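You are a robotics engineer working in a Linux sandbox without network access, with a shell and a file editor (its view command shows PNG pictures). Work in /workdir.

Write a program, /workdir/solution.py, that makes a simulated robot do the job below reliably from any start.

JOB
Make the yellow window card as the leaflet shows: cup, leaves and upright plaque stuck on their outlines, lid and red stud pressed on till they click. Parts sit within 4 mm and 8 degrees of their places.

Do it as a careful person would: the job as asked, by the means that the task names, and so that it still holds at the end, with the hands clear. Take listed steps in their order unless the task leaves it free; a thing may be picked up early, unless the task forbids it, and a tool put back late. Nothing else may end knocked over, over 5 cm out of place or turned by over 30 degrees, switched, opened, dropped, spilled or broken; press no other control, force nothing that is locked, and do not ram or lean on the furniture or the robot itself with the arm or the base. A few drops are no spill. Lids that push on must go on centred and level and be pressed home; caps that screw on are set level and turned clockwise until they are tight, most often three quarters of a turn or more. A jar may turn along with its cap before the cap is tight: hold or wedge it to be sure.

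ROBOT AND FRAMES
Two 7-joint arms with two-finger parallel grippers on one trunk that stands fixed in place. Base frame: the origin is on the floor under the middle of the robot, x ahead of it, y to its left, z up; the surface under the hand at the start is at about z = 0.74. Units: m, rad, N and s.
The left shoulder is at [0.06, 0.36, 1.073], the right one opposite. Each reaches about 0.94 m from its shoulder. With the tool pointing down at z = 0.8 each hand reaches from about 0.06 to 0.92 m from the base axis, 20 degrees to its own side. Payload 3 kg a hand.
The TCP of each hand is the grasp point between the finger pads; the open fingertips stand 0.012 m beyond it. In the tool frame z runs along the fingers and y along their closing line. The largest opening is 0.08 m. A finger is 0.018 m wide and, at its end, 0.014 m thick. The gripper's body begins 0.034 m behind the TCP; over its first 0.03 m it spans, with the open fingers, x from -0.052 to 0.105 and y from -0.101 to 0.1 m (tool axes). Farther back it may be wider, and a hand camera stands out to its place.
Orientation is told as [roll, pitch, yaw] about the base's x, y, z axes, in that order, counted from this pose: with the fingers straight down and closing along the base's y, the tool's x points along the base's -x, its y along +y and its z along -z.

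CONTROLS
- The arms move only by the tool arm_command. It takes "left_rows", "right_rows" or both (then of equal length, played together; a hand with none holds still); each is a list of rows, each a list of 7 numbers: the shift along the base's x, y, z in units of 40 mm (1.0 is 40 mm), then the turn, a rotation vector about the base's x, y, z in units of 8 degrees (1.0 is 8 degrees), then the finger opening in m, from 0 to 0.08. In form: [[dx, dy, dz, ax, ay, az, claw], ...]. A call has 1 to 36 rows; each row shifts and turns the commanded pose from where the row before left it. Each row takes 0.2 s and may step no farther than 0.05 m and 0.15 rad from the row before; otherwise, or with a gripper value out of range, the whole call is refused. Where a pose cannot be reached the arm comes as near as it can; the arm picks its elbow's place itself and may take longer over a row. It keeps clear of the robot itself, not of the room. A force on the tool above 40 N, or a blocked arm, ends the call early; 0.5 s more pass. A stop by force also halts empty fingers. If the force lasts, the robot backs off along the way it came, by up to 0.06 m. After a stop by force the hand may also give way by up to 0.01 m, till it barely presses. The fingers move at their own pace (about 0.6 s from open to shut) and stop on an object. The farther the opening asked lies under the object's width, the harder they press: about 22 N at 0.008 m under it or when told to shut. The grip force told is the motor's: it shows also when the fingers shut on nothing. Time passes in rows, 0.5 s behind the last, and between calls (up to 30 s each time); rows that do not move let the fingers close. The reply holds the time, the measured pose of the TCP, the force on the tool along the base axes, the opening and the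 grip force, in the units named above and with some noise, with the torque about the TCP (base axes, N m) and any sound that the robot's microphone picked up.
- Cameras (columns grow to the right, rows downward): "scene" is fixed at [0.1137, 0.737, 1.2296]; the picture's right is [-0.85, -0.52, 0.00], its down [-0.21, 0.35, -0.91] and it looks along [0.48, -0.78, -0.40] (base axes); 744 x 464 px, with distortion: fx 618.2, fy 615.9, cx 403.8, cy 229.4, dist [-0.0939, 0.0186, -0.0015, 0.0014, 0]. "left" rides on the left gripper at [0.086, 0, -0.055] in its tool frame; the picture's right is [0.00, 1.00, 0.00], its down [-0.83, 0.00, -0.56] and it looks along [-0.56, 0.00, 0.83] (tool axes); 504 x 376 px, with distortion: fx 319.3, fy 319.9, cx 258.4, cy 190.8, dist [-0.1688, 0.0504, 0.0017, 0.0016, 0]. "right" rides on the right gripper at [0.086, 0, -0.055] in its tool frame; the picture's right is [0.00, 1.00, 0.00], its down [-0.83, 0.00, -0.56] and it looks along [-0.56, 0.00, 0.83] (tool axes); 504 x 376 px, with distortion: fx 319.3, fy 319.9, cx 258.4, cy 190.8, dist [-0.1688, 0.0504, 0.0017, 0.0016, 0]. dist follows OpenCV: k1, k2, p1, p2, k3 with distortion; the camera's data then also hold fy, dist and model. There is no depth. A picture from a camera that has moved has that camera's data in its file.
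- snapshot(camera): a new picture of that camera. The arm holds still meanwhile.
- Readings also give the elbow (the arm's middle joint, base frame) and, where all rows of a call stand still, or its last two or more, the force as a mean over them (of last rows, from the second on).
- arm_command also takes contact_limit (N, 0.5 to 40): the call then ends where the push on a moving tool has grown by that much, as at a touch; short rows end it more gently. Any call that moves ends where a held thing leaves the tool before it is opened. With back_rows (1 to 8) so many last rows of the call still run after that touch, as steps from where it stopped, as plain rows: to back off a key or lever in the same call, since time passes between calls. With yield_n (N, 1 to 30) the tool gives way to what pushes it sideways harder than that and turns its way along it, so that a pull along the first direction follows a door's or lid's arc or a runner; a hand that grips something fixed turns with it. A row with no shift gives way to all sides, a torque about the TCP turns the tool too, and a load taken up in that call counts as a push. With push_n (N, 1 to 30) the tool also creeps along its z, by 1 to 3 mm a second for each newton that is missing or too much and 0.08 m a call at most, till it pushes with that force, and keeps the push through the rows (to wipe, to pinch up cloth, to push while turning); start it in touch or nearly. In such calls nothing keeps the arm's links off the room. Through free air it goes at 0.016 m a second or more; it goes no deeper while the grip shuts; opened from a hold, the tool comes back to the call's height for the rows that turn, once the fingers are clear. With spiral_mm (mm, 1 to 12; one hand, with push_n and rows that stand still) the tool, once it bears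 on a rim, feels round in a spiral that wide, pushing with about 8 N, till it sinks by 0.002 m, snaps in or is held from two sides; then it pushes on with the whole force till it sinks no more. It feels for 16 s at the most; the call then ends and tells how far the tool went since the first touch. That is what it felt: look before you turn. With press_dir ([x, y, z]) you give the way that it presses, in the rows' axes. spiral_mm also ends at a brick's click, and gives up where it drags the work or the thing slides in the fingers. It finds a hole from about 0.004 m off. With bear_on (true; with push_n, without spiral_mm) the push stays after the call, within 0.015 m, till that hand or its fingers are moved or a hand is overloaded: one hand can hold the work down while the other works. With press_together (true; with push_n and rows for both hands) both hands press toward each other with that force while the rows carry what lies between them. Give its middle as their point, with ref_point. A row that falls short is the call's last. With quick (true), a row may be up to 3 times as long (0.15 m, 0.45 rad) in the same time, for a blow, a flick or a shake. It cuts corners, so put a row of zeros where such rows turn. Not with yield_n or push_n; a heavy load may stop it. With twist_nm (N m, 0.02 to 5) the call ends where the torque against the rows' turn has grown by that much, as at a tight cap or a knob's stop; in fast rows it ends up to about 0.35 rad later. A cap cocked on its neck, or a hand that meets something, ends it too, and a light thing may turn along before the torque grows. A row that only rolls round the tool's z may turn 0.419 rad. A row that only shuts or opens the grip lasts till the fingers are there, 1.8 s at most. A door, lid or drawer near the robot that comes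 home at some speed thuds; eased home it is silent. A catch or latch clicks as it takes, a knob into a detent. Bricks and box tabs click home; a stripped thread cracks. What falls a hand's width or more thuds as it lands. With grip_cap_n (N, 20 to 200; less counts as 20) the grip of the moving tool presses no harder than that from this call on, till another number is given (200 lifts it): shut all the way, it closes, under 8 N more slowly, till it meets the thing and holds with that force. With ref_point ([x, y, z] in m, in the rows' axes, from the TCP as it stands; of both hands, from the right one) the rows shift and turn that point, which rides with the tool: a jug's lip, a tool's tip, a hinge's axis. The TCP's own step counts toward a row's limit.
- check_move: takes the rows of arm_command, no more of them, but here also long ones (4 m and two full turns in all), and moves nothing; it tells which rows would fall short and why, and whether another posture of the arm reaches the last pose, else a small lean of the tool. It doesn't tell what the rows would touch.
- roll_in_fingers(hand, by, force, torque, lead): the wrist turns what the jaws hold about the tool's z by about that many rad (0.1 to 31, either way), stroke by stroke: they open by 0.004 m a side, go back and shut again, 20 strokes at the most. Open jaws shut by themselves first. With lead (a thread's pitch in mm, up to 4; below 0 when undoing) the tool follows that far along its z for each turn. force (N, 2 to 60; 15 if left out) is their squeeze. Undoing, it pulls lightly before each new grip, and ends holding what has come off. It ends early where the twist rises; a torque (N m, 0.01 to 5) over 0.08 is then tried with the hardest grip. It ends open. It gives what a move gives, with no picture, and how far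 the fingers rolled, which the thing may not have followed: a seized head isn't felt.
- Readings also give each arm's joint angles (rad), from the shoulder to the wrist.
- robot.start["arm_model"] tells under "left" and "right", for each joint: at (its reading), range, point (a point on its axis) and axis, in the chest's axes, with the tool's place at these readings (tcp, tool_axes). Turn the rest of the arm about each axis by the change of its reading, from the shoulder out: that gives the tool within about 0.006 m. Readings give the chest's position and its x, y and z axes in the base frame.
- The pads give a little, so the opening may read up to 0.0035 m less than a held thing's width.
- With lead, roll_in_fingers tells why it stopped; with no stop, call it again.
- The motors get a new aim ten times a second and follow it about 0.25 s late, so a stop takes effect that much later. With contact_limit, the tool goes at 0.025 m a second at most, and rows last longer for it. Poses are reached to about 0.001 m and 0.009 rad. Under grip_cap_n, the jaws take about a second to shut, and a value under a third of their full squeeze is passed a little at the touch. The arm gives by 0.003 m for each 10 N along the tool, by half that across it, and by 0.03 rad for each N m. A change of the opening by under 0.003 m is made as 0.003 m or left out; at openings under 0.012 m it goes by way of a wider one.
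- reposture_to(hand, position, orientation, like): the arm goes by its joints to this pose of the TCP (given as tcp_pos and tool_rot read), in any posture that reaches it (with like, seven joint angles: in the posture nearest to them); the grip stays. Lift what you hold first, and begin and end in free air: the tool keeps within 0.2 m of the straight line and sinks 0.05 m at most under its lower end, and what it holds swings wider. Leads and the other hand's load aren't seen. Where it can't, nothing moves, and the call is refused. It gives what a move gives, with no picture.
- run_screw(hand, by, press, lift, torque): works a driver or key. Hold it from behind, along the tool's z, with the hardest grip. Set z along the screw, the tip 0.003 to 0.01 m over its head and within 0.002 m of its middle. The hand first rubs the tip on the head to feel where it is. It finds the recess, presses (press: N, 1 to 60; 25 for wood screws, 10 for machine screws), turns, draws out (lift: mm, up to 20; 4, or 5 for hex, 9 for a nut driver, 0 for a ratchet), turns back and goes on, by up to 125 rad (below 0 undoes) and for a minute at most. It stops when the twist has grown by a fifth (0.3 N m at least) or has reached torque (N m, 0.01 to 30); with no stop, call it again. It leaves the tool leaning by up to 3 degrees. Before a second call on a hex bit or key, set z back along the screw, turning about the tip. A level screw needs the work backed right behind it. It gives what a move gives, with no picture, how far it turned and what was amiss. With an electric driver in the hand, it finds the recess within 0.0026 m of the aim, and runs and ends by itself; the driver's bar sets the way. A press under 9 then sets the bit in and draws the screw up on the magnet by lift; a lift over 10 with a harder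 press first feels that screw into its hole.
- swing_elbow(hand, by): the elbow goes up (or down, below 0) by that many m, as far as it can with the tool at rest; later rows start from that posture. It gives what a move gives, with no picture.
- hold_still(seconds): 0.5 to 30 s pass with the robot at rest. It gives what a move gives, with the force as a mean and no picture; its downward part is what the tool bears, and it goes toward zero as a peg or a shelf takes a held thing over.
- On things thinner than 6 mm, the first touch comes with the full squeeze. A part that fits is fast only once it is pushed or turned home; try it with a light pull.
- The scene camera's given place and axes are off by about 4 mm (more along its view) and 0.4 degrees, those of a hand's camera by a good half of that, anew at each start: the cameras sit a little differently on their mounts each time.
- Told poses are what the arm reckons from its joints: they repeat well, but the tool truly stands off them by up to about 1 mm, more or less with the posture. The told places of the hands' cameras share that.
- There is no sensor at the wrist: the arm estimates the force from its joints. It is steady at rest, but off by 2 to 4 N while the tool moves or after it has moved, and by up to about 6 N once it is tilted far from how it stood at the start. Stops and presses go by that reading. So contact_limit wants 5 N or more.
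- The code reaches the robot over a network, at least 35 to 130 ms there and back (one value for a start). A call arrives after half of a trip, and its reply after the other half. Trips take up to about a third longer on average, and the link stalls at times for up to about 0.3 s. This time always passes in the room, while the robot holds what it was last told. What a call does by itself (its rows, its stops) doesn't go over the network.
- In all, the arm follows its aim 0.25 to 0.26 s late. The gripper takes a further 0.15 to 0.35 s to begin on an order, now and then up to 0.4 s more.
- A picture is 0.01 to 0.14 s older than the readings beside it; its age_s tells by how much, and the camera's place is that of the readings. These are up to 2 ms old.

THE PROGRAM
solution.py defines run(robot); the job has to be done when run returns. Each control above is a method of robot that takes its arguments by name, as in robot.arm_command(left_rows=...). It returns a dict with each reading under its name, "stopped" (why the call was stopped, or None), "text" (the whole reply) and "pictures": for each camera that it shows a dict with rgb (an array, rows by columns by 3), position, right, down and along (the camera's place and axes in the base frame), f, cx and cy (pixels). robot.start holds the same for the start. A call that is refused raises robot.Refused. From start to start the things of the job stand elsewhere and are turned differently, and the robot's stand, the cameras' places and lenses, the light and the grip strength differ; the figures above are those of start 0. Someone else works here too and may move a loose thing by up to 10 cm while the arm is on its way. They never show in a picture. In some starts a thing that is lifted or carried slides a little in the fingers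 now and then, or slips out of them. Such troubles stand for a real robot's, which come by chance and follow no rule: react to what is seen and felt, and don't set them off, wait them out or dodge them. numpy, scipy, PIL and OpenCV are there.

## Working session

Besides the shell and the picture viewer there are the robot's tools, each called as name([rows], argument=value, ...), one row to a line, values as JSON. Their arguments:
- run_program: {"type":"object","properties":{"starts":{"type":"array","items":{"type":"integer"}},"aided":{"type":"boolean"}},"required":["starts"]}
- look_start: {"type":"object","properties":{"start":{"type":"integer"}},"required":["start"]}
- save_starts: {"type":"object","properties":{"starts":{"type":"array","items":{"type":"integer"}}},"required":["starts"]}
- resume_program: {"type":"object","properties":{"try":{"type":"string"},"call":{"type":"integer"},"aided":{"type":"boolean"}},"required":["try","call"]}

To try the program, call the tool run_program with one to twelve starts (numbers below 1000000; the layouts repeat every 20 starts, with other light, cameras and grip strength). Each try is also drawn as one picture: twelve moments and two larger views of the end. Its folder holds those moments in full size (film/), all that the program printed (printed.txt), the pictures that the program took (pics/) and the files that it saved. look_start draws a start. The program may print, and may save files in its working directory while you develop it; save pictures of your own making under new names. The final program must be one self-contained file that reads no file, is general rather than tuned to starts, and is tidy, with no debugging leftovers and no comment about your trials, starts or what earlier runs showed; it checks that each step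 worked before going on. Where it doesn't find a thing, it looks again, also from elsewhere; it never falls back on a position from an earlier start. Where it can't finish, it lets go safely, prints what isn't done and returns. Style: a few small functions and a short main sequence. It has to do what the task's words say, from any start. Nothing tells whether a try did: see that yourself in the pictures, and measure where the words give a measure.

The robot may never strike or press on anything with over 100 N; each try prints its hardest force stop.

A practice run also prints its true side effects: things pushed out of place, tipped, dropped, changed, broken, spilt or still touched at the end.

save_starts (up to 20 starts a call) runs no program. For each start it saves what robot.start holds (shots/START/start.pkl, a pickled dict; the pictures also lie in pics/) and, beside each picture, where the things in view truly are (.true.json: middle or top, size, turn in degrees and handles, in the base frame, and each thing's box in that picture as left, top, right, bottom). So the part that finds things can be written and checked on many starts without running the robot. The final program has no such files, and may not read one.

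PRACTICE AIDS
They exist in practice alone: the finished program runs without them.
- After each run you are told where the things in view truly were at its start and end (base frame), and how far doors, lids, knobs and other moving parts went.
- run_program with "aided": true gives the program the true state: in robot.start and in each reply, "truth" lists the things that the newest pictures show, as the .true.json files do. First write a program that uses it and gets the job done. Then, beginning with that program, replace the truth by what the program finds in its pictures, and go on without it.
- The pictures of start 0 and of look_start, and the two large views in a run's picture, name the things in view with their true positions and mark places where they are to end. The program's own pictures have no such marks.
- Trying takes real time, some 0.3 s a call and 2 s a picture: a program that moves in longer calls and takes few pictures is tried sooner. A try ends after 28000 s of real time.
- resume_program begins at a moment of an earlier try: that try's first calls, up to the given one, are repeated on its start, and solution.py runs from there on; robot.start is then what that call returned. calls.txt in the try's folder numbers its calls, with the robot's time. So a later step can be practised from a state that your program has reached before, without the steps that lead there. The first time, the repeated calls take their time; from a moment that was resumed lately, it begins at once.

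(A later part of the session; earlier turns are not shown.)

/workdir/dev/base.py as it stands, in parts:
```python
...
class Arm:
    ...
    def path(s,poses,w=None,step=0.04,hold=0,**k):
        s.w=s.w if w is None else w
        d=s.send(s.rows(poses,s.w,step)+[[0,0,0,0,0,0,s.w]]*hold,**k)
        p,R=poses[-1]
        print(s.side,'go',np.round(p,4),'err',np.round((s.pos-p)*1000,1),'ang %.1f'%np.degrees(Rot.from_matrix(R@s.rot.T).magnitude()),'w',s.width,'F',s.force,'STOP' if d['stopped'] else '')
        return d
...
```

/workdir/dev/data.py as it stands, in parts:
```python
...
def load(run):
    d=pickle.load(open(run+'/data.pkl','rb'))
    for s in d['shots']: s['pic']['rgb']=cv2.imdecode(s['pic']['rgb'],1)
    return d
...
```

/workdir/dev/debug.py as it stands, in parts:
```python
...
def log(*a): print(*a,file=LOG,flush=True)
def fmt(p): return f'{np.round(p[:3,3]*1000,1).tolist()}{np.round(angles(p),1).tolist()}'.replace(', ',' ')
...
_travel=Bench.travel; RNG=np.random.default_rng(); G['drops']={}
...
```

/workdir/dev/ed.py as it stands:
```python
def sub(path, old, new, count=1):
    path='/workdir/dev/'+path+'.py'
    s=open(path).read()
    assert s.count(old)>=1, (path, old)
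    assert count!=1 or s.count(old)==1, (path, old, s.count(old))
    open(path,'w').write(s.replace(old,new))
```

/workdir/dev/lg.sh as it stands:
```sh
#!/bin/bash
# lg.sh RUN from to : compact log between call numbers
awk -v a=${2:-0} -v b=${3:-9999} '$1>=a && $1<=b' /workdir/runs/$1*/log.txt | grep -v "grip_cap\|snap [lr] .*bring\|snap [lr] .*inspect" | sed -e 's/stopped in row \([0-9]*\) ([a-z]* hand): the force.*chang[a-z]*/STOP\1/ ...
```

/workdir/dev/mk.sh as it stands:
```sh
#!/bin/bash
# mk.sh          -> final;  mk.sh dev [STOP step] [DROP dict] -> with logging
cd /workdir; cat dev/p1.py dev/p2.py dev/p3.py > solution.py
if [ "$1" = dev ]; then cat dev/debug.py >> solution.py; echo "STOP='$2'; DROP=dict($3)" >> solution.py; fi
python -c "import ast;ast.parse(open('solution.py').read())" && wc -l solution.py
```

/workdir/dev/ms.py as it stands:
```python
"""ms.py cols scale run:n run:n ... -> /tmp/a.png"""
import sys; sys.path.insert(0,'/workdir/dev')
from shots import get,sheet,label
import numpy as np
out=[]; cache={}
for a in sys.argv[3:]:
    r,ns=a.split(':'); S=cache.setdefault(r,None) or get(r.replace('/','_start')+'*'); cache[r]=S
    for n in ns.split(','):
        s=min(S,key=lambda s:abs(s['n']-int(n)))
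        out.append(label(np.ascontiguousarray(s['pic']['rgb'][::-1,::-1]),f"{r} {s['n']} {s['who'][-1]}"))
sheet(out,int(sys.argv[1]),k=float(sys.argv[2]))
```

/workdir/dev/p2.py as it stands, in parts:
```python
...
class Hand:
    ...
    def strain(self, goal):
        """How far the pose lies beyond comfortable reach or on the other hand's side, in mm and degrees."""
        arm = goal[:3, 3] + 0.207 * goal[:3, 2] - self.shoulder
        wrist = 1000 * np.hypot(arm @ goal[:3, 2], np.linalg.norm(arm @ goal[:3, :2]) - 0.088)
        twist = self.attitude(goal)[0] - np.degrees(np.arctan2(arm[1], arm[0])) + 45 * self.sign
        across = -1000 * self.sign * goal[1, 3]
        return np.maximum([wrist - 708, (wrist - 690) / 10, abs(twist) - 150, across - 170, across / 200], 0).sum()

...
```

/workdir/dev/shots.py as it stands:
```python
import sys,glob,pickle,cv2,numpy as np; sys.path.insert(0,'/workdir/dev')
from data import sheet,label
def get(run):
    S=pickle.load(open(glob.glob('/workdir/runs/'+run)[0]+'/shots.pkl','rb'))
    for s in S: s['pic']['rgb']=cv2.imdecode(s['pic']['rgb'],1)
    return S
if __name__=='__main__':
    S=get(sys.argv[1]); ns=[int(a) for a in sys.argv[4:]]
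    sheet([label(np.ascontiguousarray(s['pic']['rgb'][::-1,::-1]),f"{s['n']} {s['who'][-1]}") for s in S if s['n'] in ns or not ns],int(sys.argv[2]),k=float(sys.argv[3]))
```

run_program(starts=[332,333,334,335,336,337,338,339,340,341,342,343], aided=true)

```text
start 332: the program ran to its end; ended at 471 s after 319 calls; force stops 0; side effects: none; picture: runs/053_start332/film.png
truly, at the start (base frame, m): yellow window card middle [0.67, -0.135, 0.754], turned -90.0 degrees; shaker cup middle [0.616, 0.076, 0.758], turned -79.0 degrees; gold shaker bead middle [0.684, 0.087, 0.756], turned -132.0 degrees; gold shaker bead middle [0.533, 0.176, 0.754], turned -29.0 degrees; gold shaker bead middle [0.768, -0.094, 0.754], turned 36.0 degrees; stick-on leaf middle [0.73, -0.285, 0.761], turned -90.0 degrees; stick-on leaf middle [0.73, -0.355, 0.761], turned -90.0 degrees; stick-on plaque middle [0.65, -0.32, 0.761], turned -90.0 degrees; shaker lid middle [0.771, 0.075, 0.755], turned -43.0 degrees; red press stud middle [0.568, -0.082, 0.755], turned -99.0 degrees; yellow window card cover middle [0.661, -0.036, 0.76], turned to 11.0 degrees (shut 180.0, open 0.0); pink project board middle [0.64, -0.085, 0.749], turned -90.0 degrees
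truly, at the end (base frame, m): yellow window card middle [0.625, -0.038, 0.754], turned -90.0 degrees; shaker cup middle [0.655, -0.038, 0.759], turned -79.0 degrees; gold shaker bead middle [0.653, -0.029, 0.759], turned -127.0 degrees; gold shaker bead middle [0.665, -0.04, 0.759], turned -39.0 degrees; gold shaker bead middle [0.645, -0.045, 0.759], turned 35.0 degrees; stick-on leaf middle [0.592, -0.051, 0.756], turned 125.0 degrees; stick-on leaf middle [0.598, -0.021, 0.756], turned -125.0 degrees; stick-on plaque middle [0.564, -0.038, 0.756], turned -90.0 degrees; shaker lid middle [0.655, -0.038, 0.766], turned -43.0 degrees; red press stud middle [0.605, -0.075, 0.758], turned -14.0 degrees
truly, parts that move: yellow window card cover turns from 180 (shut) to 0 (open) degrees: 11 at the start, 11 to 180.1 on the way, 179.7 at the end
The card is made.

start 333: the program ran to its end; ended at 524 s after 345 calls; force stops 0; side effects: none; picture: runs/053_start333/film.png
truly, at the start (base frame, m): yellow window card middle [0.668, 0.103, 0.754], turned 100.0 degrees; shaker cup middle [0.649, 0.382, 0.758], turned 176.0 degrees; gold shaker bead middle [0.535, 0.147, 0.754], turned -14.0 degrees; gold shaker bead middle [0.751, 0.232, 0.754], turned -85.0 degrees; gold shaker bead middle [0.508, 0.274, 0.754], turned 2.0 degrees; stick-on leaf middle [0.73, -0.185, 0.761], turned -90.0 degrees; stick-on leaf middle [0.73, -0.255, 0.761], turned -90.0 degrees; stick-on plaque middle [0.65, -0.22, 0.761], turned -90.0 degrees; shaker lid middle [0.548, 0.339, 0.755], turned -166.0 degrees; red press stud middle [0.629, -0.098, 0.755], turned -156.0 degrees; pink project board middle [0.64, 0.015, 0.749], turned -90.0 degrees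; yellow window card cover middle [0.694, 0.007, 0.76], turned to 11.0 degrees (shut 180.0, open 0.0)
truly, at the end (base frame, m): yellow window card middle [0.622, -0.036, 0.754], turned -90.0 degrees; shaker cup middle [0.654, -0.036, 0.76], turned -13.0 degrees; gold shaker bead middle [0.664, -0.037, 0.759], turned 155.0 degrees; gold shaker bead middle [0.653, -0.025, 0.759], turned 85.0 degrees; gold shaker bead middle [0.648, -0.046, 0.759], turned 171.0 degrees; stick-on leaf middle [0.595, -0.02, 0.756], turned -124.0 degrees; stick-on leaf middle [0.591, -0.051, 0.756], turned 126.0 degrees; stick-on plaque middle [0.561, -0.037, 0.756], turned -90.0 degrees; shaker lid middle [0.653, -0.036, 0.766], turned 1.0 degrees; red press stud middle [0.603, -0.073, 0.758], turned -20.0 degrees
truly, parts that move: yellow window card cover turns from 180 (shut) to 0 (open) degrees: 11 at the start, 11 to 180.1 on the way, 179.7 at the end
The card is made.

start 334: the program ran to its end; ended at 432 s after 281 calls; force stops 0; side effects: none; picture: runs/053_start334/film.png
truly, at the start (base frame, m): yellow window card middle [0.663, -0.042, 0.754], turned -21.0 degrees; shaker cup middle [0.677, 0.384, 0.758], turned 174.0 degrees; gold shaker bead middle [0.66, 0.256, 0.754], turned 8.0 degrees; gold shaker bead middle [0.532, 0.364, 0.754], turned -153.0 degrees; gold shaker bead middle [0.515, 0.275, 0.754], turned -112.0 degrees; stick-on leaf middle [0.68, -0.185, 0.761], turned -90.0 degrees; stick-on leaf middle [0.68, -0.255, 0.761], turned -90.0 degrees; stick-on plaque middle [0.6, -0.22, 0.761], turned -90.0 degrees; shaker lid middle [0.723, 0.278, 0.755], turned -88.0 degrees; red press stud middle [0.709, -0.19, 0.755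], turned 101.0 degrees; pink project board middle [0.59, 0.015, 0.749], turned -90.0 degrees; yellow window card cover middle [0.567, -0.014, 0.76], turned to 11.0 degrees (shut 180.0, open 0.0); window card leaflet middle [0.922, -0.097, 0.873], turned -86.0 degrees
truly, at the end (base frame, m): yellow window card middle [0.626, -0.033, 0.754], turned -91.0 degrees; shaker cup middle [0.656, -0.033, 0.759], turned 104.0 degrees; gold shaker bead middle [0.655, -0.021, 0.759], turned -57.0 degrees; gold shaker bead middle [0.649, -0.041, 0.759], turned 136.0 degrees; gold shaker bead middle [0.667, -0.035, 0.759], turned 177.0 degrees; stick-on leaf middle [0.592, -0.044, 0.756], turned 124.0 degrees; stick-on leaf middle [0.598, -0.016, 0.756], turned -125.0 degrees; stick-on plaque middle [0.564, -0.032, 0.756], turned -90.0 degrees; shaker lid middle [0.656, -0.033, 0.765], turned -159.0 degrees; red press stud middle [0.605, -0.069, 0.758], turned -167.0 degrees
truly, parts that move: yellow window card cover turns from 180 (shut) to 0 (open) degrees: 11 at the start, 10.9 to 180.1 on the way, 179.7 at the end
The card is made.

start 335: the program ran to its end; ended at 126 s after 80 calls; force stops 0; side effects: none; picture: runs/053_start335/film.png
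truly, at the start (base frame, m): yellow window card middle [0.713, 0.079, 0.754], turned 38.0 degrees; shaker cup middle [0.756, 0.252, 0.76], turned -105.0 degrees; gold shaker bead middle [0.845, 0.223, 0.754], turned 159.0 degrees; gold shaker bead middle [0.726, 0.371, 0.754], turned 9.0 degrees; gold shaker bead middle [0.871, 0.025, 0.744], turned -65.0 degrees; stick-on leaf middle [0.78, -0.185, 0.761], turned -90.0 degrees; stick-on leaf middle [0.78, -0.255, 0.761], turned -90.0 degrees; stick-on plaque middle [0.7, -0.22, 0.761], turned -90.0 degrees; shaker lid middle [0.585, 0.16, 0.755], turned 180.0 degrees; red press stud middle [0.603, -0.243, 0.755], turned -40.0 degrees; yellow window card cover middle [0.641, 0.011, 0.76], turned to 11.0 degrees (shut 180.0, open 0.0); pink project board middle [0.69, 0.015, 0.749], turned -90.0 degrees
truly, at the end (base frame, m): yellow window card middle [0.711, 0.079, 0.754], turned 38.0 degrees; shaker cup middle [0.692, 0.102, 0.759], turned -105.0 degrees; gold shaker bead middle [0.684, 0.095, 0.759], turned 157.0 degrees; gold shaker bead middle [0.726, 0.371, 0.754], turned 9.0 degrees; gold shaker bead middle [0.714, 0.077, 0.76], turned 52.0 degrees; stick-on leaf middle [0.78, -0.185, 0.761], turned -90.0 degrees; stick-on leaf middle [0.78, -0.255, 0.761], turned -90.0 degrees; stick-on plaque middle [0.7, -0.22, 0.761], turned -90.0 degrees; shaker lid middle [0.585, 0.16, 0.755], turned 180.0 degrees; red press stud middle [0.603, -0.243, 0.755], turned -40.0 degrees
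truly, parts that move: yellow window card cover turns from 180 (shut) to 0 (open) degrees: 11 at the start, 11 to 11 on the way, 11 at the end
Not done: beads, lid, fold, stud, first leaf, second leaf, plaque (the left hand cannot get where it has to go).

start 336: the program ran to its end; ended at 423 s after 281 calls; force stops 0; side effects: none; picture: runs/053_start336/film.png
truly, at the start (base frame, m): yellow window card middle [0.58, 0.003, 0.754], turned 120.0 degrees; shaker cup middle [0.767, 0.386, 0.758], turned -80.0 degrees; gold shaker bead middle [0.763, 0.241, 0.754], turned 94.0 degrees; gold shaker bead middle [0.706, 0.386, 0.754], turned -45.0 degrees; gold shaker bead middle [0.643, 0.14, 0.754], turned -94.0 degrees; stick-on leaf middle [0.73, -0.185, 0.761], turned -90.0 degrees; stick-on leaf middle [0.73, -0.255, 0.761], turned -90.0 degrees; stick-on plaque middle [0.65, -0.22, 0.761], turned -90.0 degrees; shaker lid middle [0.665, 0.298, 0.755], turned -174.0 degrees; red press stud middle [0.495, -0.247, 0.755], turned -148.0 degrees; yellow window card cover middle [0.637, -0.079, 0.76], turned to 11.0 degrees (shut 180.0, open 0.0); pink project board middle [0.64, 0.015, 0.749], turned -90.0 degrees; window card leaflet middle [0.92, -0.032, 0.873], turned -89.0 degrees
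truly, at the end (base frame, m): yellow window card middle [0.625, -0.034, 0.754], turned -90.0 degrees; shaker cup middle [0.655, -0.033, 0.759], turned 72.0 degrees; gold shaker bead middle [0.666, -0.036, 0.759], turned -113.0 degrees; gold shaker bead middle [0.655, -0.022, 0.759], turned 102.0 degrees; gold shaker bead middle [0.646, -0.04, 0.759], turned 56.0 degrees; stick-on leaf middle [0.593, -0.047, 0.756], turned 126.0 degrees; stick-on leaf middle [0.599, -0.017, 0.756], turned -125.0 degrees; stick-on plaque middle [0.562, -0.034, 0.756], turned -90.0 degrees; shaker lid middle [0.655, -0.033, 0.765], turned -23.0 degrees; red press stud middle [0.605, -0.071, 0.758], turned -57.0 degrees
truly, parts that move: yellow window card cover turns from 180 (shut) to 0 (open) degrees: 11 at the start, 11 to 180.1 on the way, 179.7 at the end
The card is made.

start 337: the program ran to its end; ended at 545 s after 345 calls; force stops 0; side effects: none; picture: runs/053_start337/film.png
truly, at the start (base frame, m): yellow window card middle [0.493, 0.051, 0.754], turned 114.0 degrees; shaker cup middle [0.732, 0.421, 0.758], turned -67.0 degrees; gold shaker bead middle [0.589, 0.402, 0.754], turned 174.0 degrees; gold shaker bead middle [0.549, 0.192, 0.754], turned -114.0 degrees; gold shaker bead middle [0.471, 0.205, 0.754], turned -34.0 degrees; stick-on leaf middle [0.68, -0.135, 0.761], turned -90.0 degrees; stick-on leaf middle [0.68, -0.205, 0.761], turned -90.0 degrees; stick-on plaque middle [0.6, -0.17, 0.761], turned -90.0 degrees; shaker lid middle [0.699, 0.056, 0.755], turned -111.0 degrees; red press stud middle [0.49, -0.22, 0.755], turned 93.0 degrees; yellow window card cover middle [0.542, -0.036, 0.76], turned to 11.0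 degrees (shut 180.0, open 0.0); pink project board middle [0.59, 0.065, 0.749], turned -90.0 degrees; window card leaflet middle [0.922, 0.053, 0.873], turned -97.0 degrees
truly, at the end (base frame, m): yellow window card middle [0.627, -0.029, 0.754], turned -89.0 degrees; shaker cup middle [0.656, -0.029, 0.759], turned 94.0 degrees; gold shaker bead middle [0.657, -0.023, 0.759], turned -33.0 degrees; gold shaker bead middle [0.647, -0.036, 0.759], turned 45.0 degrees; gold shaker bead middle [0.668, -0.034, 0.759], turned 128.0 degrees; stick-on leaf middle [0.629, -0.05, 0.756], turned 179.0 degrees; stick-on leaf middle [0.601, -0.013, 0.756], turned -125.0 degrees; stick-on plaque middle [0.6, -0.17, 0.761], turned -90.0 degrees; shaker lid middle [0.656, -0.029, 0.766], turned 60.0 degrees; red press stud middle [0.607, -0.066, 0.758], turned -175.0 degrees; pink project board middle [0.59, 0.065, 0.749], turned -90.0 degrees
truly, parts that move: yellow window card cover turns from 180 (shut) to 0 (open) degrees: 11 at the start, 11 to 180.1 on the way, 179.7 at the end
Not done: second leaf, plaque (the leaf cannot be picked up).

start 338: the program ran to its end; ended at 450 s after 304 calls; force stops 0; side effects: none; picture: runs/053_start338/film.png
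truly, at the start (base frame, m): yellow window card middle [0.651, 0.028, 0.754], turned 178.0 degrees; shaker cup middle [0.506, 0.077, 0.758], turned -155.0 degrees; gold shaker bead middle [0.517, 0.24, 0.754], turned -57.0 degrees; gold shaker bead middle [0.621, 0.456, 0.754], turned -148.0 degrees; gold shaker bead middle [0.516, -0.019, 0.754], turned -51.0 degrees; stick-on leaf middle [0.73, -0.135, 0.761], turned -90.0 degrees; stick-on leaf middle [0.73, -0.205, 0.761], turned -90.0 degrees; stick-on plaque middle [0.65, -0.17, 0.761], turned -90.0 degrees; shaker lid middle [0.779, 0.237, 0.755], turned -174.0 degrees; red press stud middle [0.592, -0.094, 0.755], turned -26.0 degrees; pink project board middle [0.64, 0.065, 0.749], turned -90.0 degrees; yellow window card cover middle [0.75, 0.033, 0.76], turned to 11.0 degrees (shut 180.0, open 0.0)
truly, at the end (base frame, m): yellow window card middle [0.626, -0.03, 0.754], turned -90.0 degrees; shaker cup middle [0.657, -0.03, 0.76], turned -66.0 degrees; gold shaker bead middle [0.649, -0.038, 0.759], turned 35.0 degrees; gold shaker bead middle [0.665, -0.035, 0.759], turned -67.0 degrees; gold shaker bead middle [0.657, -0.021, 0.759], turned 39.0 degrees; stick-on leaf middle [0.593, -0.043, 0.756], turned 126.0 degrees; stick-on leaf middle [0.6, -0.013, 0.756], turned -125.0 degrees; stick-on plaque middle [0.564, -0.03, 0.756], turned -90.0 degrees; shaker lid middle [0.657, -0.03, 0.766], turned -84.0 degrees; red press stud middle [0.606, -0.067, 0.758], turned 64.0 degrees
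truly, parts that move: yellow window card cover turns from 180 (shut) to 0 (open) degrees: 11 at the start, 11 to 180.1 on the way, 179.7 at the end
The card is made.

start 339: the program ran to its end; ended at 394 s after 279 calls; force stops 0; side effects: none; picture: runs/053_start339/film.png
truly, at the start (base frame, m): yellow window card middle [0.709, 0.054, 0.754], turned -72.0 degrees; shaker cup middle [0.654, 0.369, 0.758], turned 76.0 degrees; gold shaker bead middle [0.839, 0.092, 0.754], turned -62.0 degrees; gold shaker bead middle [0.552, 0.022, 0.754], turned 147.0 degrees; gold shaker bead middle [0.534, 0.133, 0.754], turned -95.0 degrees; stick-on leaf middle [0.78, -0.135, 0.761], turned -90.0 degrees; stick-on leaf middle [0.78, -0.205, 0.761], turned -90.0 degrees; stick-on plaque middle [0.7, -0.17, 0.761], turned -90.0 degrees; shaker lid middle [0.797, 0.42, 0.755], turned 36.0 degrees; red press stud middle [0.591, -0.19, 0.755], turned -8.0 degrees; yellow window card cover middle [0.671, 0.146, 0.76], turned to 11.0 degrees (shut 180.0, open 0.0); pink project board middle [0.69, 0.065, 0.749], turned -90.0 degrees
truly, at the end (base frame, m): yellow window card middle [0.625, -0.027, 0.754], turned -90.0 degrees; shaker cup middle [0.655, -0.027, 0.759], turned 56.0 degrees; gold shaker bead middle [0.663, -0.035, 0.759], turned -62.0 degrees; gold shaker bead middle [0.647, -0.032, 0.759], turned 124.0 degrees; gold shaker bead middle [0.654, -0.016, 0.759], turned -144.0 degrees; stick-on leaf middle [0.592, -0.04, 0.756], turned 125.0 degrees; stick-on leaf middle [0.598, -0.011, 0.756], turned -125.0 degrees; stick-on plaque middle [0.563, -0.027, 0.756], turned -90.0 degrees; shaker lid middle [0.656, -0.027,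 0.766], turned 16.0 degrees; red press stud middle [0.605, -0.064, 0.758], turned 71.0 degrees
truly, parts that move: yellow window card cover turns from 180 (shut) to 0 (open) degrees: 11 at the start, 11 to 180.1 on the way, 179.7 at the end
The card is made.

start 340: the program ran to its end; ended at 422 s after 283 calls; force stops 0; side effects: none; picture: runs/053_start340/film.png
truly, at the start (base frame, m): yellow window card middle [0.62, -0.085, 0.754], turned -90.0 degrees; shaker cup middle [0.584, 0.134, 0.758], turned -61.0 degrees; gold shaker bead middle [0.506, -0.082, 0.754], turned -30.0 degrees; gold shaker bead middle [0.529, 0.123, 0.754], turned -92.0 degrees; gold shaker bead middle [0.472, 0.286, 0.754], turned 14.0 degrees; stick-on leaf middle [0.68, -0.235, 0.761], turned -90.0 degrees; stick-on leaf middle [0.68, -0.305, 0.761], turned -90.0 degrees; stick-on plaque middle [0.6, -0.27, 0.761], turned -90.0 degrees; shaker lid middle [0.67, 0.319, 0.755], turned 59.0 degrees; red press stud middle [0.453, -0.159, 0.755], turned 50.0 degrees; yellow window card cover middle [0.611, 0.014, 0.76], turned to 11.0 degrees (shut 180.0, open 0.0); pink project board middle [0.59, -0.035, 0.749], turned -90.0 degrees
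truly, at the end (base frame, m): yellow window card middle [0.626, -0.032, 0.754], turned -91.0 degrees; shaker cup middle [0.656, -0.033, 0.76], turned -61.0 degrees; gold shaker bead middle [0.645, -0.036, 0.759], turned -47.0 degrees; gold shaker bead middle [0.66, -0.028, 0.759], turned -114.0 degrees; gold shaker bead middle [0.661, -0.044, 0.759], turned 22.0 degrees; stick-on leaf middle [0.593, -0.043, 0.756], turned 125.0 degrees; stick-on leaf middle [0.6, -0.015, 0.756], turned -126.0 degrees; stick-on plaque middle [0.564, -0.032, 0.756], turned -91.0 degrees; shaker lid middle [0.656, -0.033, 0.766], turned 58.0 degrees; red press stud middle [0.605, -0.069, 0.758], turned 139.0 degrees
truly, parts that move: yellow window card cover turns from 180 (shut) to 0 (open) degrees: 11 at the start, 11 to 180.1 on the way, 179.7 at the end
The card is made.

start 341: the program ran to its end; ended at 536 s after 352 calls; force stops 0; side effects: none; picture: runs/053_start341/film.png
truly, at the start (base frame, m): yellow window card middle [0.586, -0.028, 0.754], turned 21.0 degrees; shaker cup middle [0.475, 0.121, 0.758], turned 178.0 degrees; gold shaker bead middle [0.57, 0.112, 0.754], turned -95.0 degrees; gold shaker bead middle [0.747, -0.053, 0.754], turned 136.0 degrees; gold shaker bead middle [0.698, 0.089, 0.754], turned -53.0 degrees; stick-on leaf middle [0.68, -0.235, 0.761], turned -90.0 degrees; stick-on leaf middle [0.68, -0.305, 0.761], turned -90.0 degrees; stick-on plaque middle [0.6, -0.27, 0.761], turned -90.0 degrees; shaker lid middle [0.755, 0.253, 0.753], turned -171.0 degrees; red press stud middle [0.745, -0.275, 0.755], turned -51.0 degrees; yellow window card cover middle [0.496, -0.071, 0.76], turned to 11.0 degrees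 (shut 180.0, open 0.0); pink project board middle [0.59, -0.035, 0.749], turned -90.0 degrees
truly, at the end (base frame, m): yellow window card middle [0.627, -0.032, 0.754], turned -91.0 degrees; shaker cup middle [0.657, -0.032, 0.759], turned 68.0 degrees; gold shaker bead middle [0.657, -0.027, 0.759], turned 153.0 degrees; gold shaker bead middle [0.645, -0.037, 0.759], turned 17.0 degrees; gold shaker bead middle [0.664, -0.042, 0.759], turned -154.0 degrees; stick-on leaf middle [0.593, -0.044, 0.756], turned 124.0 degrees; stick-on leaf middle [0.602, -0.014, 0.756], turned -126.0 degrees; stick-on plaque middle [0.565, -0.031, 0.756], turned -91.0 degrees; shaker lid middle [0.657, -0.032, 0.766], turned 78.0 degrees; red press stud middle [0.606, -0.069, 0.758], turned 44.0 degrees
truly, parts that move: yellow window card cover turns from 180 (shut) to 0 (open) degrees: 11 at the start, 11 to 180.1 on the way, 179.7 at the end
The card is made.

start 342: the program ran to its end; ended at 456 s after 300 calls; force stops 0; side effects: none; picture: runs/053_start342/film.png
truly, at the start (base frame, m): yellow window card middle [0.683, 0.053, 0.754], turned 125.0 degrees; shaker cup middle [0.696, 0.394, 0.758], turned -10.0 degrees; gold shaker bead middle [0.862, 0.366, 0.754], turned 59.0 degrees; gold shaker bead middle [0.767, 0.312, 0.754], turned -109.0 degrees; gold shaker bead middle [0.755, 0.19, 0.754], turned -44.0 degrees; stick-on leaf middle [0.83, -0.135, 0.761], turned -90.0 degrees; stick-on leaf middle [0.83, -0.205, 0.761], turned -90.0 degrees; stick-on plaque middle [0.75, -0.17, 0.761], turned -90.0 degrees; shaker lid middle [0.593, 0.242, 0.755], turned -97.0 degrees; red press stud middle [0.675, -0.213, 0.755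], turned -146.0 degrees; yellow window card cover middle [0.747, -0.023, 0.76], turned to 11.0 degrees (shut 180.0, open 0.0); pink project board middle [0.74, 0.065, 0.749], turned -90.0 degrees
truly, at the end (base frame, m): yellow window card middle [0.676, -0.03, 0.754], turned -89.0 degrees; shaker cup middle [0.705, -0.03, 0.759], turned 131.0 degrees; gold shaker bead middle [0.694, -0.034, 0.759], turned -163.0 degrees; gold shaker bead middle [0.708, -0.024, 0.759], turned 47.0 degrees; gold shaker bead middle [0.715, -0.039, 0.759], turned 106.0 degrees; stick-on leaf middle [0.644, -0.044, 0.756], turned -53.0 degrees; stick-on leaf middle [0.649, -0.014, 0.756], turned -124.0 degrees; stick-on plaque middle [0.615, -0.031, 0.756], turned -89.0 degrees; shaker lid middle [0.705, -0.029, 0.766], turned 53.0 degrees; red press stud middle [0.657, -0.067, 0.758], turned -55.0 degrees
truly, parts that move: yellow window card cover turns from 180 (shut) to 0 (open) degrees: 11 at the start, 11 to 180.1 on the way, 179.7 at the end
The card is made.

start 343: the program ran to its end; ended at 543 s after 334 calls; force stops 0; side effects: none; picture: runs/053_start343/film.png
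truly, at the start (base frame, m): yellow window card middle [0.59, 0.058, 0.754], turned -8.0 degrees; shaker cup middle [0.537, 0.296, 0.758], turned -99.0 degrees; gold shaker bead middle [0.518, 0.381, 0.754], turned 140.0 degrees; gold shaker bead middle [0.561, 0.421, 0.754], turned -76.0 degrees; gold shaker bead middle [0.763, 0.331, 0.744], turned -125.0 degrees; stick-on leaf middle [0.68, -0.135, 0.761], turned -90.0 degrees; stick-on leaf middle [0.68, -0.205, 0.761], turned -90.0 degrees; stick-on plaque middle [0.6, -0.17, 0.761], turned -90.0 degrees; shaker lid middle [0.7, 0.364, 0.755], turned 28.0 degrees; red press stud middle [0.722, -0.001, 0.755], turned 100.0 degrees; yellow window card cover middle [0.491, 0.063, 0.76], turned to 11.0 degrees (shut 180.0, open 0.0); pink project board middle [0.59, 0.065, 0.749], turned -90.0 degrees
truly, at the end (base frame, m): yellow window card middle [0.621, -0.034, 0.758], turned -88.0 degrees; shaker cup middle [0.652, -0.033, 0.762], turned -177.0 degrees; gold shaker bead middle [0.645, -0.025, 0.761], turned 66.0 degrees; gold shaker bead middle [0.662, -0.037, 0.761], turned -150.0 degrees; stick-on leaf middle [0.594, -0.018, 0.761], turned -124.0 degrees; stick-on plaque middle [0.6, -0.17, 0.761], turned -90.0 degrees; shaker lid middle [0.652, -0.033, 0.769], turned -50.0 degrees; red press stud middle [0.602, -0.071, 0.763], turned -164.0 degrees; pink project board middle [0.59, 0.065, 0.749], turned -90.0 degrees
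truly, parts that move: yellow window card cover turns from 180 (shut) to 0 (open) degrees: 11 at the start, 11 to 180.1 on the way, 179.7 at the end
Not done: second leaf, plaque (the right hand cannot get where it has to go).
```

```bash
cd /workdir && dev/lg.sh 053_start335 38 90 190
```

```text
38 track_card True 0.73 [713.3 78.3 751.6][37.8 0.3 -0.2] Terr[0.2 -0.7 1.6] yaw38.0
38 inspect cup 1.0 [-0.4 0.5 -0.1][-37.8 -0.6 -0.2]Terr[0.3 0.2 1.7] yaw-105.0
38 === step beads
40   snap l fill_cup/pick
42   snap l pick/grasp
44     l c8 z 0.7677 w 0.0323 F [-1.9, -1.0, -1.8]  
46 grasp True left bead [845.8 222.8 750.0][0 0 0] grip [0. 8. 0.] 
48 check_hold True bead [0.62, 0.23, 0.38] [-2.3 0 -17.0][0 -7.6 0] Terr[1.0 0.1 0] yaw157.0
48 track_card True 0.61 [713.0 78.5 751.7][37.8 0.3 -0.2] Terr[0 -0.5 1.7] yaw38.0
50 check_hold True bead [0.62, 0.28, 0.4] [-2.5 -0.1 -17.1][0 -7.9 0] Terr[1.8 -0.1 -0.9] yaw157.0
50 track_card True 0.52 [713.2 78.6 751.5][37.9 0.3 -0.2] Terr[0.2 -0.4 1.5] yaw38.0
52     l c6 z 0.7811 w 0.0144 F [-2.4, -0.3, 0.7] STOP8  
59 track_card True 0.74 [711.2 78.2 751.6][38.2 0.4 -0.2] Terr[0.1 0.2 1.6] yaw38.0
59 inspect bead 0.65 [-9.0 -1.0 0][0 0 0]Terr[1.5 0.5 1.3] yaw157.0
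61   snap l fill_cup/pick
63   snap l pick/grasp
65     l c8 z 0.7591 w 0.0315 F [-2.5, 0.7, -1.7]  
67 grasp True left bead [871.0 25.8 739.9][0 0 0] grip [160. -30.   0.] 
73     l c6 z 0.7865 w 0.0144 F [-1.5, -1.9, 1.0] STOP10 
```

```bash
cd /workdir && awk '/step second leaf/{f=1} f' runs/053_start337/log.txt | grep -v "grip_cap" | cut -c1-150 | head -48; echo; awk '/step second leaf/{f=1} f' runs/053_start343/log.txt | grep -v "grip_cap" | cut -c1-190 | head -70
```

```text
235 === step second leaf
237   snap r stick_on/pick
239   snap r pick/grasp
241     r {'contact_limit': 8} z 0.7716 w 0.0281 F [0.7, 0.0, 1.3]  
243 grasp True right leaf [680.9 -136.3 759.9][90.0 0.0 0.0] grip [ 0. -0.  0.] 
244     r {} z 0.8063 w 0.0 F [1.1, 0.4, 0.4] stopped in row 16 (right hand): the held thing left the tool 
247   snap r stick_on/bring
247 check_hold False None [1.0, 1.0, 1.0] [0.0 0.0 -12.0][0.0 -0.0 0.0] 
249   snap r sits/inspect
249 track_card True 0.75 [623.4 -28.6 752.2][-89.5 0.5 -0.3] Terr[-0.6 0.4 2.2] yaw-90.0 tilt0
249 inspect leaf 0.0 
251   snap r stick_on/pick
253   snap r pick/grasp
255     r {'contact_limit': 8} z 0.7832 w 0.0281 F [0.0, -0.3, 1.0] stopped in row 3 (right hand): the force on the tool changed 
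256 grasp False right leaf [622.9 -50.6 755.8][171.6 0.0 -0.0] grip [180.  -0.   0.] 
259   snap l stick_on/pick
261   snap l pick/grasp
263     l {'contact_limit': 8} z 0.7834 w 0.0281 F [-1.3, -0.5, 3.3] stopped in row 3 (left hand): the force on the tool changed  
264 grasp False left leaf [624.9 -51.0 754.4][177.5 0.0 -0.0] grip [180.  -0.   0.] 
267   snap r stick_on/pick
269   snap r pick/grasp
271     r {'contact_limit': 8} z 0.783 w 0.0359 F [0.1, 0.6, 2.7] stopped in row 4 (right hand): the force on the tool changed 
272 grasp False right leaf [626.3 -51.0 753.4][176.7 0.0 -0.0] grip [-90.  -0.   0.] SPARE
275   snap l stick_on/pick
277   snap l pick/grasp
279     l {'contact_limit': 8} z 0.7833 w 0.0359 F [-1.2, 0.4, 2.8] stopped in row 3 (left hand): the force on the tool changed  
280 grasp False left leaf [626.5 -49.9 754.5][-0.8 0.0 -0.0] grip [-90.  -0.   0.] SPARE
283   snap r stick_on/pick
285   snap r pick/grasp
287     r {'contact_limit': 8} z 0.7831 w 0.0199 F [-0.8, -1.2, 3.1] stopped in row 3 (right hand): the force on the tool changed 
288 grasp False right leaf [625.5 -50.3 754.7][175.4 0.0 -0.0] grip [180.  -0.   0.] SPARE
291   snap l stick_on/pick
293   snap l pick/grasp
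295     l {'contact_limit': 8} z 0.7834 w 0.0199 F [-0.5, 0.1, 2.2] stopped in row 3 (left hand): the force on the tool changed  
296 grasp False left leaf [626.6 -49.6 754.2][178.8 0.0 -0.0] grip [180.  -0.   0.] SPARE
298   snap l stick_on/pick
300   snap l pick/grasp
302     l {'contact_limit': 8} z 0.7837 w 0.0359 F [-1.6, 0.3, 1.9] stopped in row 3 (left hand): the force on the tool changed  
303 grasp False left leaf [626.7 -49.8 754.4][179.2 0.0 -0.0] grip [90. -0.  0.] SPARE
306   snap r stick_on/pick
308   snap r pick/grasp
310     r {'contact_limit': 8} z 0.7832 w 0.0359 F [-0.7, 1.9, 1.8] stopped in row 3 (right hand): the force on the tool changed 
311 grasp False right leaf [627.8 -50.5 753.5][177.0 0.0 -0.0] grip [-90.  -0.   0.] SPARE
314   snap l stick_on/pick
316   snap l pick/grasp
318     l {'contact_limit': 8} z 0.7836 w 0.0199 F [-0.9, 1.2, 2.3] stopped in row 3 (left hand): the force on the tool changed  
319 grasp False left leaf [627.2 -50.4 754.1][-2.6 0.0 -0.0] grip [ 0. -0.  0.] SPARE
322   snap r stick_on/pick

242 === step second leaf
244   snap r stick_on/pick
246   snap r pick/grasp
248     r {'contact_limit': 8} z 0.7709 w 0.0281 F [-0.6, -1.2, 0.9]  
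250 grasp True right leaf [680.0 -134.9 760.2][89.9 0.0 0.0] grip [ 0. -0.  0.] 
252   snap r stick_on/bring
252 check_hold True leaf [0.75, 0.84, 0.03] [-0.5 -0.5 -12.3][0.1 -0.5 0.1] Terr[-0.0 -0.6 0.6] yaw126.0 tilt0
252 track_card True 0.58 [622.4 -32.6 752.8][-89.1 0.5 -0.2] Terr[-0.6 0.5 2.8] yaw-89.0 tilt0
254   snap r stick_on/bring
254 check_hold True leaf [0.75, 0.75, 0.03] [-0.6 -0.5 -12.4][-0.4 -0.8 0.1] Terr[0.5 -0.8 0.2] yaw126.0 tilt1
254 track_card True 0.43 [622.6 -32.5 752.4][-89.1 0.4 -0.2] Terr[-0.4 0.6 2.4] yaw-89.0 tilt0
256     r {'contact_limit': 6} z 0.771 w 0.0 F [-0.8, -1.6, -0.2] stopped in row 7 (right hand): the held thing left the tool; 
262   snap r sits/inspect
262 track_card True 0.54 [620.3 -33.4 752.6][-88.4 0.5 -0.2] Terr[-0.7 0.7 -1.4] yaw-88.0 tilt3
262 inspect leaf 0.0 
265   snap l locate/survey
267   snap l locate/survey
270   snap r locate/survey
272   snap r locate/survey
272 survey {'cup': 0, 'lid': 1, 'bead': 3, 'stud': 1, 'leaf': 1, 'plaque': 1} card [621.4 -33.3 750.6][-89.2 -0.3 -0.1]
274   snap r locate/turn_up
277   snap l locate/survey
279   snap l locate/survey
282   snap r locate/survey
284   snap r locate/survey
284 survey {'cup': 1, 'lid': 1, 'bead': 3, 'stud': 1, 'leaf': 1, 'plaque': 1} card [620.7 -34.0 751.1][-88.6 -0.1 0.2]
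287   snap l locate/survey
289   snap l locate/survey
292   snap r locate/survey
294   snap r locate/survey
294 survey {'cup': 1, 'lid': 1, 'bead': 3, 'stud': 1, 'leaf': 1, 'plaque': 1} card [620.7 -34.0 751.1][-88.6 -0.1 0.2]
297   snap l locate/survey
299   snap l locate/survey
302   snap r locate/survey
304   snap r locate/survey
304 survey {'cup': 1, 'lid': 1, 'bead': 3, 'stud': 1, 'leaf': 1, 'plaque': 1} card [621.2 -33.2 750.7][-89.3 -0.2 -0.0]
306   snap r locate/turn_up
309   snap l locate/survey
311   snap l locate/survey
314   snap r locate/survey
316   snap r locate/survey
316 survey {'cup': 1, 'lid': 1, 'bead': 3, 'stud': 1, 'leaf': 1, 'plaque': 1} card [620.6 -33.9 751.1][-88.6 -0.1 0.2]
317     r {} z 0.9996 w 0.0799 F [-0.1, 0.4, -0.7] stopped in row 13 (right hand): the arm was blocked; the com 
318     r {} z 1.0188 w 0.0799 F [-0.1, -1.7, -0.8] stopped in row 3 (right hand): the arm was blocked (forearm  
321   snap l locate/survey
323   snap l locate/survey
325     r {} z 0.9916 w 0.0799 F [0.1, -1.2, 0.3] stopped in row 9 (right hand): the arm was blocked (forearm  
327     r {} z 1.0119 w 0.0799 F [0.0, -0.1, -0.4] stopped in row 2 (right hand): the arm was blocked; the comm 
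329     r {} z 1.0301 w 0.0799 F [0.3, -2.1, -0.6] stopped in row 2 (right hand): the arm was blocked; the comm 
END [('card', [0.621, -0.034, 0.758], -88.0, 3), ('cup', [0.652, -0.033, 0.762], -177.0, 3), ('bead', [0.645, -0.025, 0.761], 66.0, 3), ('bead', [0.662, -0.037, 0.761], -150.0, 3), ('bead', 
```

```bash
cd /workdir && python dev/ms.py 3 0.85 053/337:239,249,253 053/343:254,262,274; sed -n 65,80p runs/053_start335/calls.txt | cut -c1-260; tail -8 runs/053_start335/log.txt | cut -c1-200;  sed -n 315,322p runs/053_start343/calls.txt | cut -c1-300
```

```text
65 97.9 s arm_command
66 99.3 s arm_command
67 100.7 s arm_command
68 106.1 s arm_command
69 107.3 s arm_command
70 108.2 s arm_command
71 109.0 s arm_command
72 110.4 s arm_command
73 113.0 s arm_command
74 114.0 s arm_command
75 115.5 s arm_command
76 116.9 s arm_command
77 118.3 s arm_command
78 119.7 s arm_command
79 124.1 s arm_command
80 125.5 s arm_command
63   snap l pick/grasp
65     l {'contact_limit': 8} z 0.7591 w 0.0315 F [-2.5, 0.7, -1.7]  
66     l {'grip_cap_n': 200} z 0.7592 w 0.0144 F [-2.8, 0.9, -1.3]  
67 grasp True left bead [871.0 25.8 739.9][0.0 -0.0 0.0] grip [160. -30.   0.] 
73     l {'contact_limit': 6} z 0.7865 w 0.0144 F [-1.5, -1.9, 1.0] stopped in row 10 (left hand): the force on the tool changed 
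75     l {'grip_cap_n': 200} z 0.7868 w 0.0175 F [-1.6, -0.8, -1.8]  
76     l {'grip_cap_n': 200} z 0.7868 w 0.0266 F [-1.5, -0.8, -1.9]  
END [('card', [0.711, 0.079, 0.754], 38.0, 0), ('cup', [0.692, 0.102, 0.759], -105.0, 0), ('bead', [0.684, 0.095, 0.759], 157.0, 0), ('bead', [0.726, 0.371, 0.754], 9.0, 0), ('bead', [0.714, 0.077, 0.
315 507.7 s arm_command
316 507.8 s snapshot
317 512.6 s arm_command
318 515.1 s arm_command
319 516.1 s arm_command
320 519.5 s arm_command
321 519.6 s snapshot
322 521.8 s arm_command
```

View /tmp/a.png

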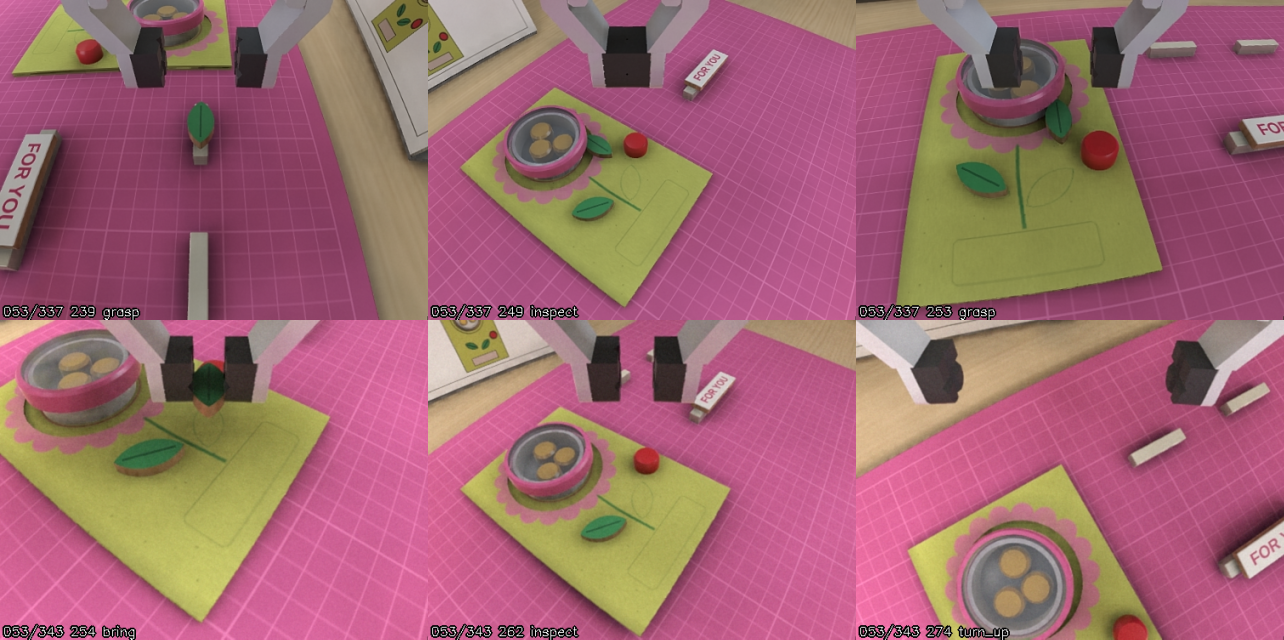

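```bash
cd /workdir && python - <<'E'
import sys; sys.path.insert(0,'dev')
from ed import sub
sub('debug',"""                if o or d['stopped'] or d.get('heard'):""","""                if d['stopped'] and 'force on the tool changed' not in d['stopped']: log(G['n'],'STOPTEXT',d['stopped'],d[side+'_tcp_pos'],d[side+'_joint angles'],d[side+'_elbow'])
                G['reply']=d
                if o or d['stopped'] or d.get('heard'):""")
sub('debug',"""    return _travel(b,h,g)
""","""    try: return _travel(b,h,g)
    except Unfinished:
        d=G['reply']; log(G['n'],'MISSED',fmt(g),'at',fmt(h.pose),'strain',h.strain(g),d[h.side+'_joint angles'],d['text'][:500].replace('\\n',' ')); raise
""")
E
dev/mk.sh dev; python - <<'E'
import pickle
s=pickle.load(open('/workdir/shots/0/start.pkl','rb'))
print(s['arm_model']['left'])
E
```

```text
1244 solution.py
{'at': [0.19478, 0.08308, 0.09023, 2.01411, -0.00681, 1.04283, 0.29007], 'range': [[-2.86234, 2.86234], [-1.72788, 1.72788], [-2.86234, 2.86234], [0.10472, 3.03687], [-2.86234, 2.86234], [-0.57596, 3.12414], [-3.64774, 2.07694]], 'point': [[0.06, 0.36, 0.0], [0.06, 0.36, 0.0], [0.0857, 0.3549, 0.3149], [0.1646, 0.3318, 0.3081], [0.5228, 0.2261, 0.1866], [0.5228, 0.2261, 0.1866], [0.6074, 0.2008, 0.0798]], 'axis': [[0.0, 0.0, -1.0], [0.1935, 0.9811, 0.0], [-0.0814, 0.0161, -0.9966], [0.2808, 0.9598, -0.0075], [-0.8289, 0.2464, 0.5021], [0.2841, 0.9588, -0.0015], [-0.0013, 0.002, 1.0]], 'slides': [False, False, False, False, False, False, False], 'tcp': [0.6075, 0.2006, -0.0202], 'tool_axes': [[-1.0, -0.002, -0.0013], [-0.002, 1.0, -0.002], [0.0013, -0.002, -1.0]]}
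```

run_program(starts=[335,343], aided=true)

```text
start 335: the program ran to its end; ended at 187 s after 118 calls; force stops 0; side effects: none; picture: runs/054_start335/film.png
truly, at the start (base frame, m): yellow window card middle [0.713, 0.079, 0.754], turned 38.0 degrees; shaker cup middle [0.756, 0.252, 0.76], turned -105.0 degrees; gold shaker bead middle [0.845, 0.223, 0.754], turned 159.0 degrees; gold shaker bead middle [0.726, 0.371, 0.754], turned 9.0 degrees; gold shaker bead middle [0.871, 0.025, 0.744], turned -65.0 degrees; stick-on leaf middle [0.78, -0.185, 0.761], turned -90.0 degrees; stick-on leaf middle [0.78, -0.255, 0.761], turned -90.0 degrees; stick-on plaque middle [0.7, -0.22, 0.761], turned -90.0 degrees; shaker lid middle [0.585, 0.16, 0.755], turned 180.0 degrees; red press stud middle [0.603, -0.243, 0.755], turned -40.0 degrees; yellow window card cover middle [0.641, 0.011, 0.76], turned to 11.0 degrees (shut 180.0, open 0.0); pink project board middle [0.69, 0.015, 0.749], turned -90.0 degrees
truly, at the end (base frame, m): yellow window card middle [0.714, 0.079, 0.754], turned 38.0 degrees; shaker cup middle [0.695, 0.102, 0.759], turned -105.0 degrees; gold shaker bead middle [0.684, 0.096, 0.759], turned 157.0 degrees; gold shaker bead middle [0.726, 0.371, 0.754], turned 9.0 degrees; gold shaker bead middle [0.695, 0.108, 0.759], turned -23.0 degrees; stick-on leaf middle [0.78, -0.185, 0.761], turned -90.0 degrees; stick-on leaf middle [0.78, -0.255, 0.761], turned -90.0 degrees; stick-on plaque middle [0.7, -0.22, 0.761], turned -90.0 degrees; shaker lid middle [0.585, 0.16, 0.755], turned 180.0 degrees; red press stud middle [0.603, -0.243, 0.755], turned -40.0 degrees
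truly, parts that move: yellow window card cover turns from 180 (shut) to 0 (open) degrees: 11 at the start, 11 to 11 on the way, 11 at the end
Not done: beads, lid, fold, stud, first leaf, second leaf, plaque (the left hand cannot get where it has to go).

start 343: the program ran to its end; ended at 452 s after 298 calls; force stops 0; side effects: none; picture: runs/054_start343/film.png
truly, at the start (base frame, m): yellow window card middle [0.59, 0.058, 0.754], turned -8.0 degrees; shaker cup middle [0.537, 0.296, 0.758], turned -99.0 degrees; gold shaker bead middle [0.518, 0.381, 0.754], turned 140.0 degrees; gold shaker bead middle [0.561, 0.421, 0.754], turned -76.0 degrees; gold shaker bead middle [0.763, 0.331, 0.744], turned -125.0 degrees; stick-on leaf middle [0.68, -0.135, 0.761], turned -90.0 degrees; stick-on leaf middle [0.68, -0.205, 0.761], turned -90.0 degrees; stick-on plaque middle [0.6, -0.17, 0.761], turned -90.0 degrees; shaker lid middle [0.7, 0.364, 0.755], turned 28.0 degrees; red press stud middle [0.722, -0.001, 0.755], turned 100.0 degrees; yellow window card cover middle [0.491, 0.063, 0.76], turned to 11.0 degrees (shut 180.0, open 0.0); pink project board middle [0.59, 0.065, 0.749], turned -90.0 degrees
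truly, at the end (base frame, m): yellow window card middle [0.628, -0.028, 0.754], turned -90.0 degrees; shaker cup middle [0.658, -0.029, 0.759], turned -180.0 degrees; gold shaker bead middle [0.658, -0.017, 0.759], turned 60.0 degrees; gold shaker bead middle [0.667, -0.03, 0.759], turned -157.0 degrees; gold shaker bead middle [0.652, -0.036, 0.759], turned 156.0 degrees; stick-on leaf middle [0.594, -0.041, 0.756], turned 125.0 degrees; stick-on leaf middle [0.601, -0.012, 0.756], turned -125.0 degrees; stick-on plaque middle [0.566, -0.029, 0.756], turned -90.0 degrees; shaker lid middle [0.657, -0.029, 0.766], turned -46.0 degrees; red press stud middle [0.608, -0.065, 0.758], turned -164.0 degrees; pink project board middle [0.59, 0.065, 0.749], turned -90.0 degrees
truly, parts that move: yellow window card cover turns from 180 (shut) to 0 (open) degrees: 11 at the start, 10.9 to 180.1 on the way, 179.7 at the end
The card is made.
```

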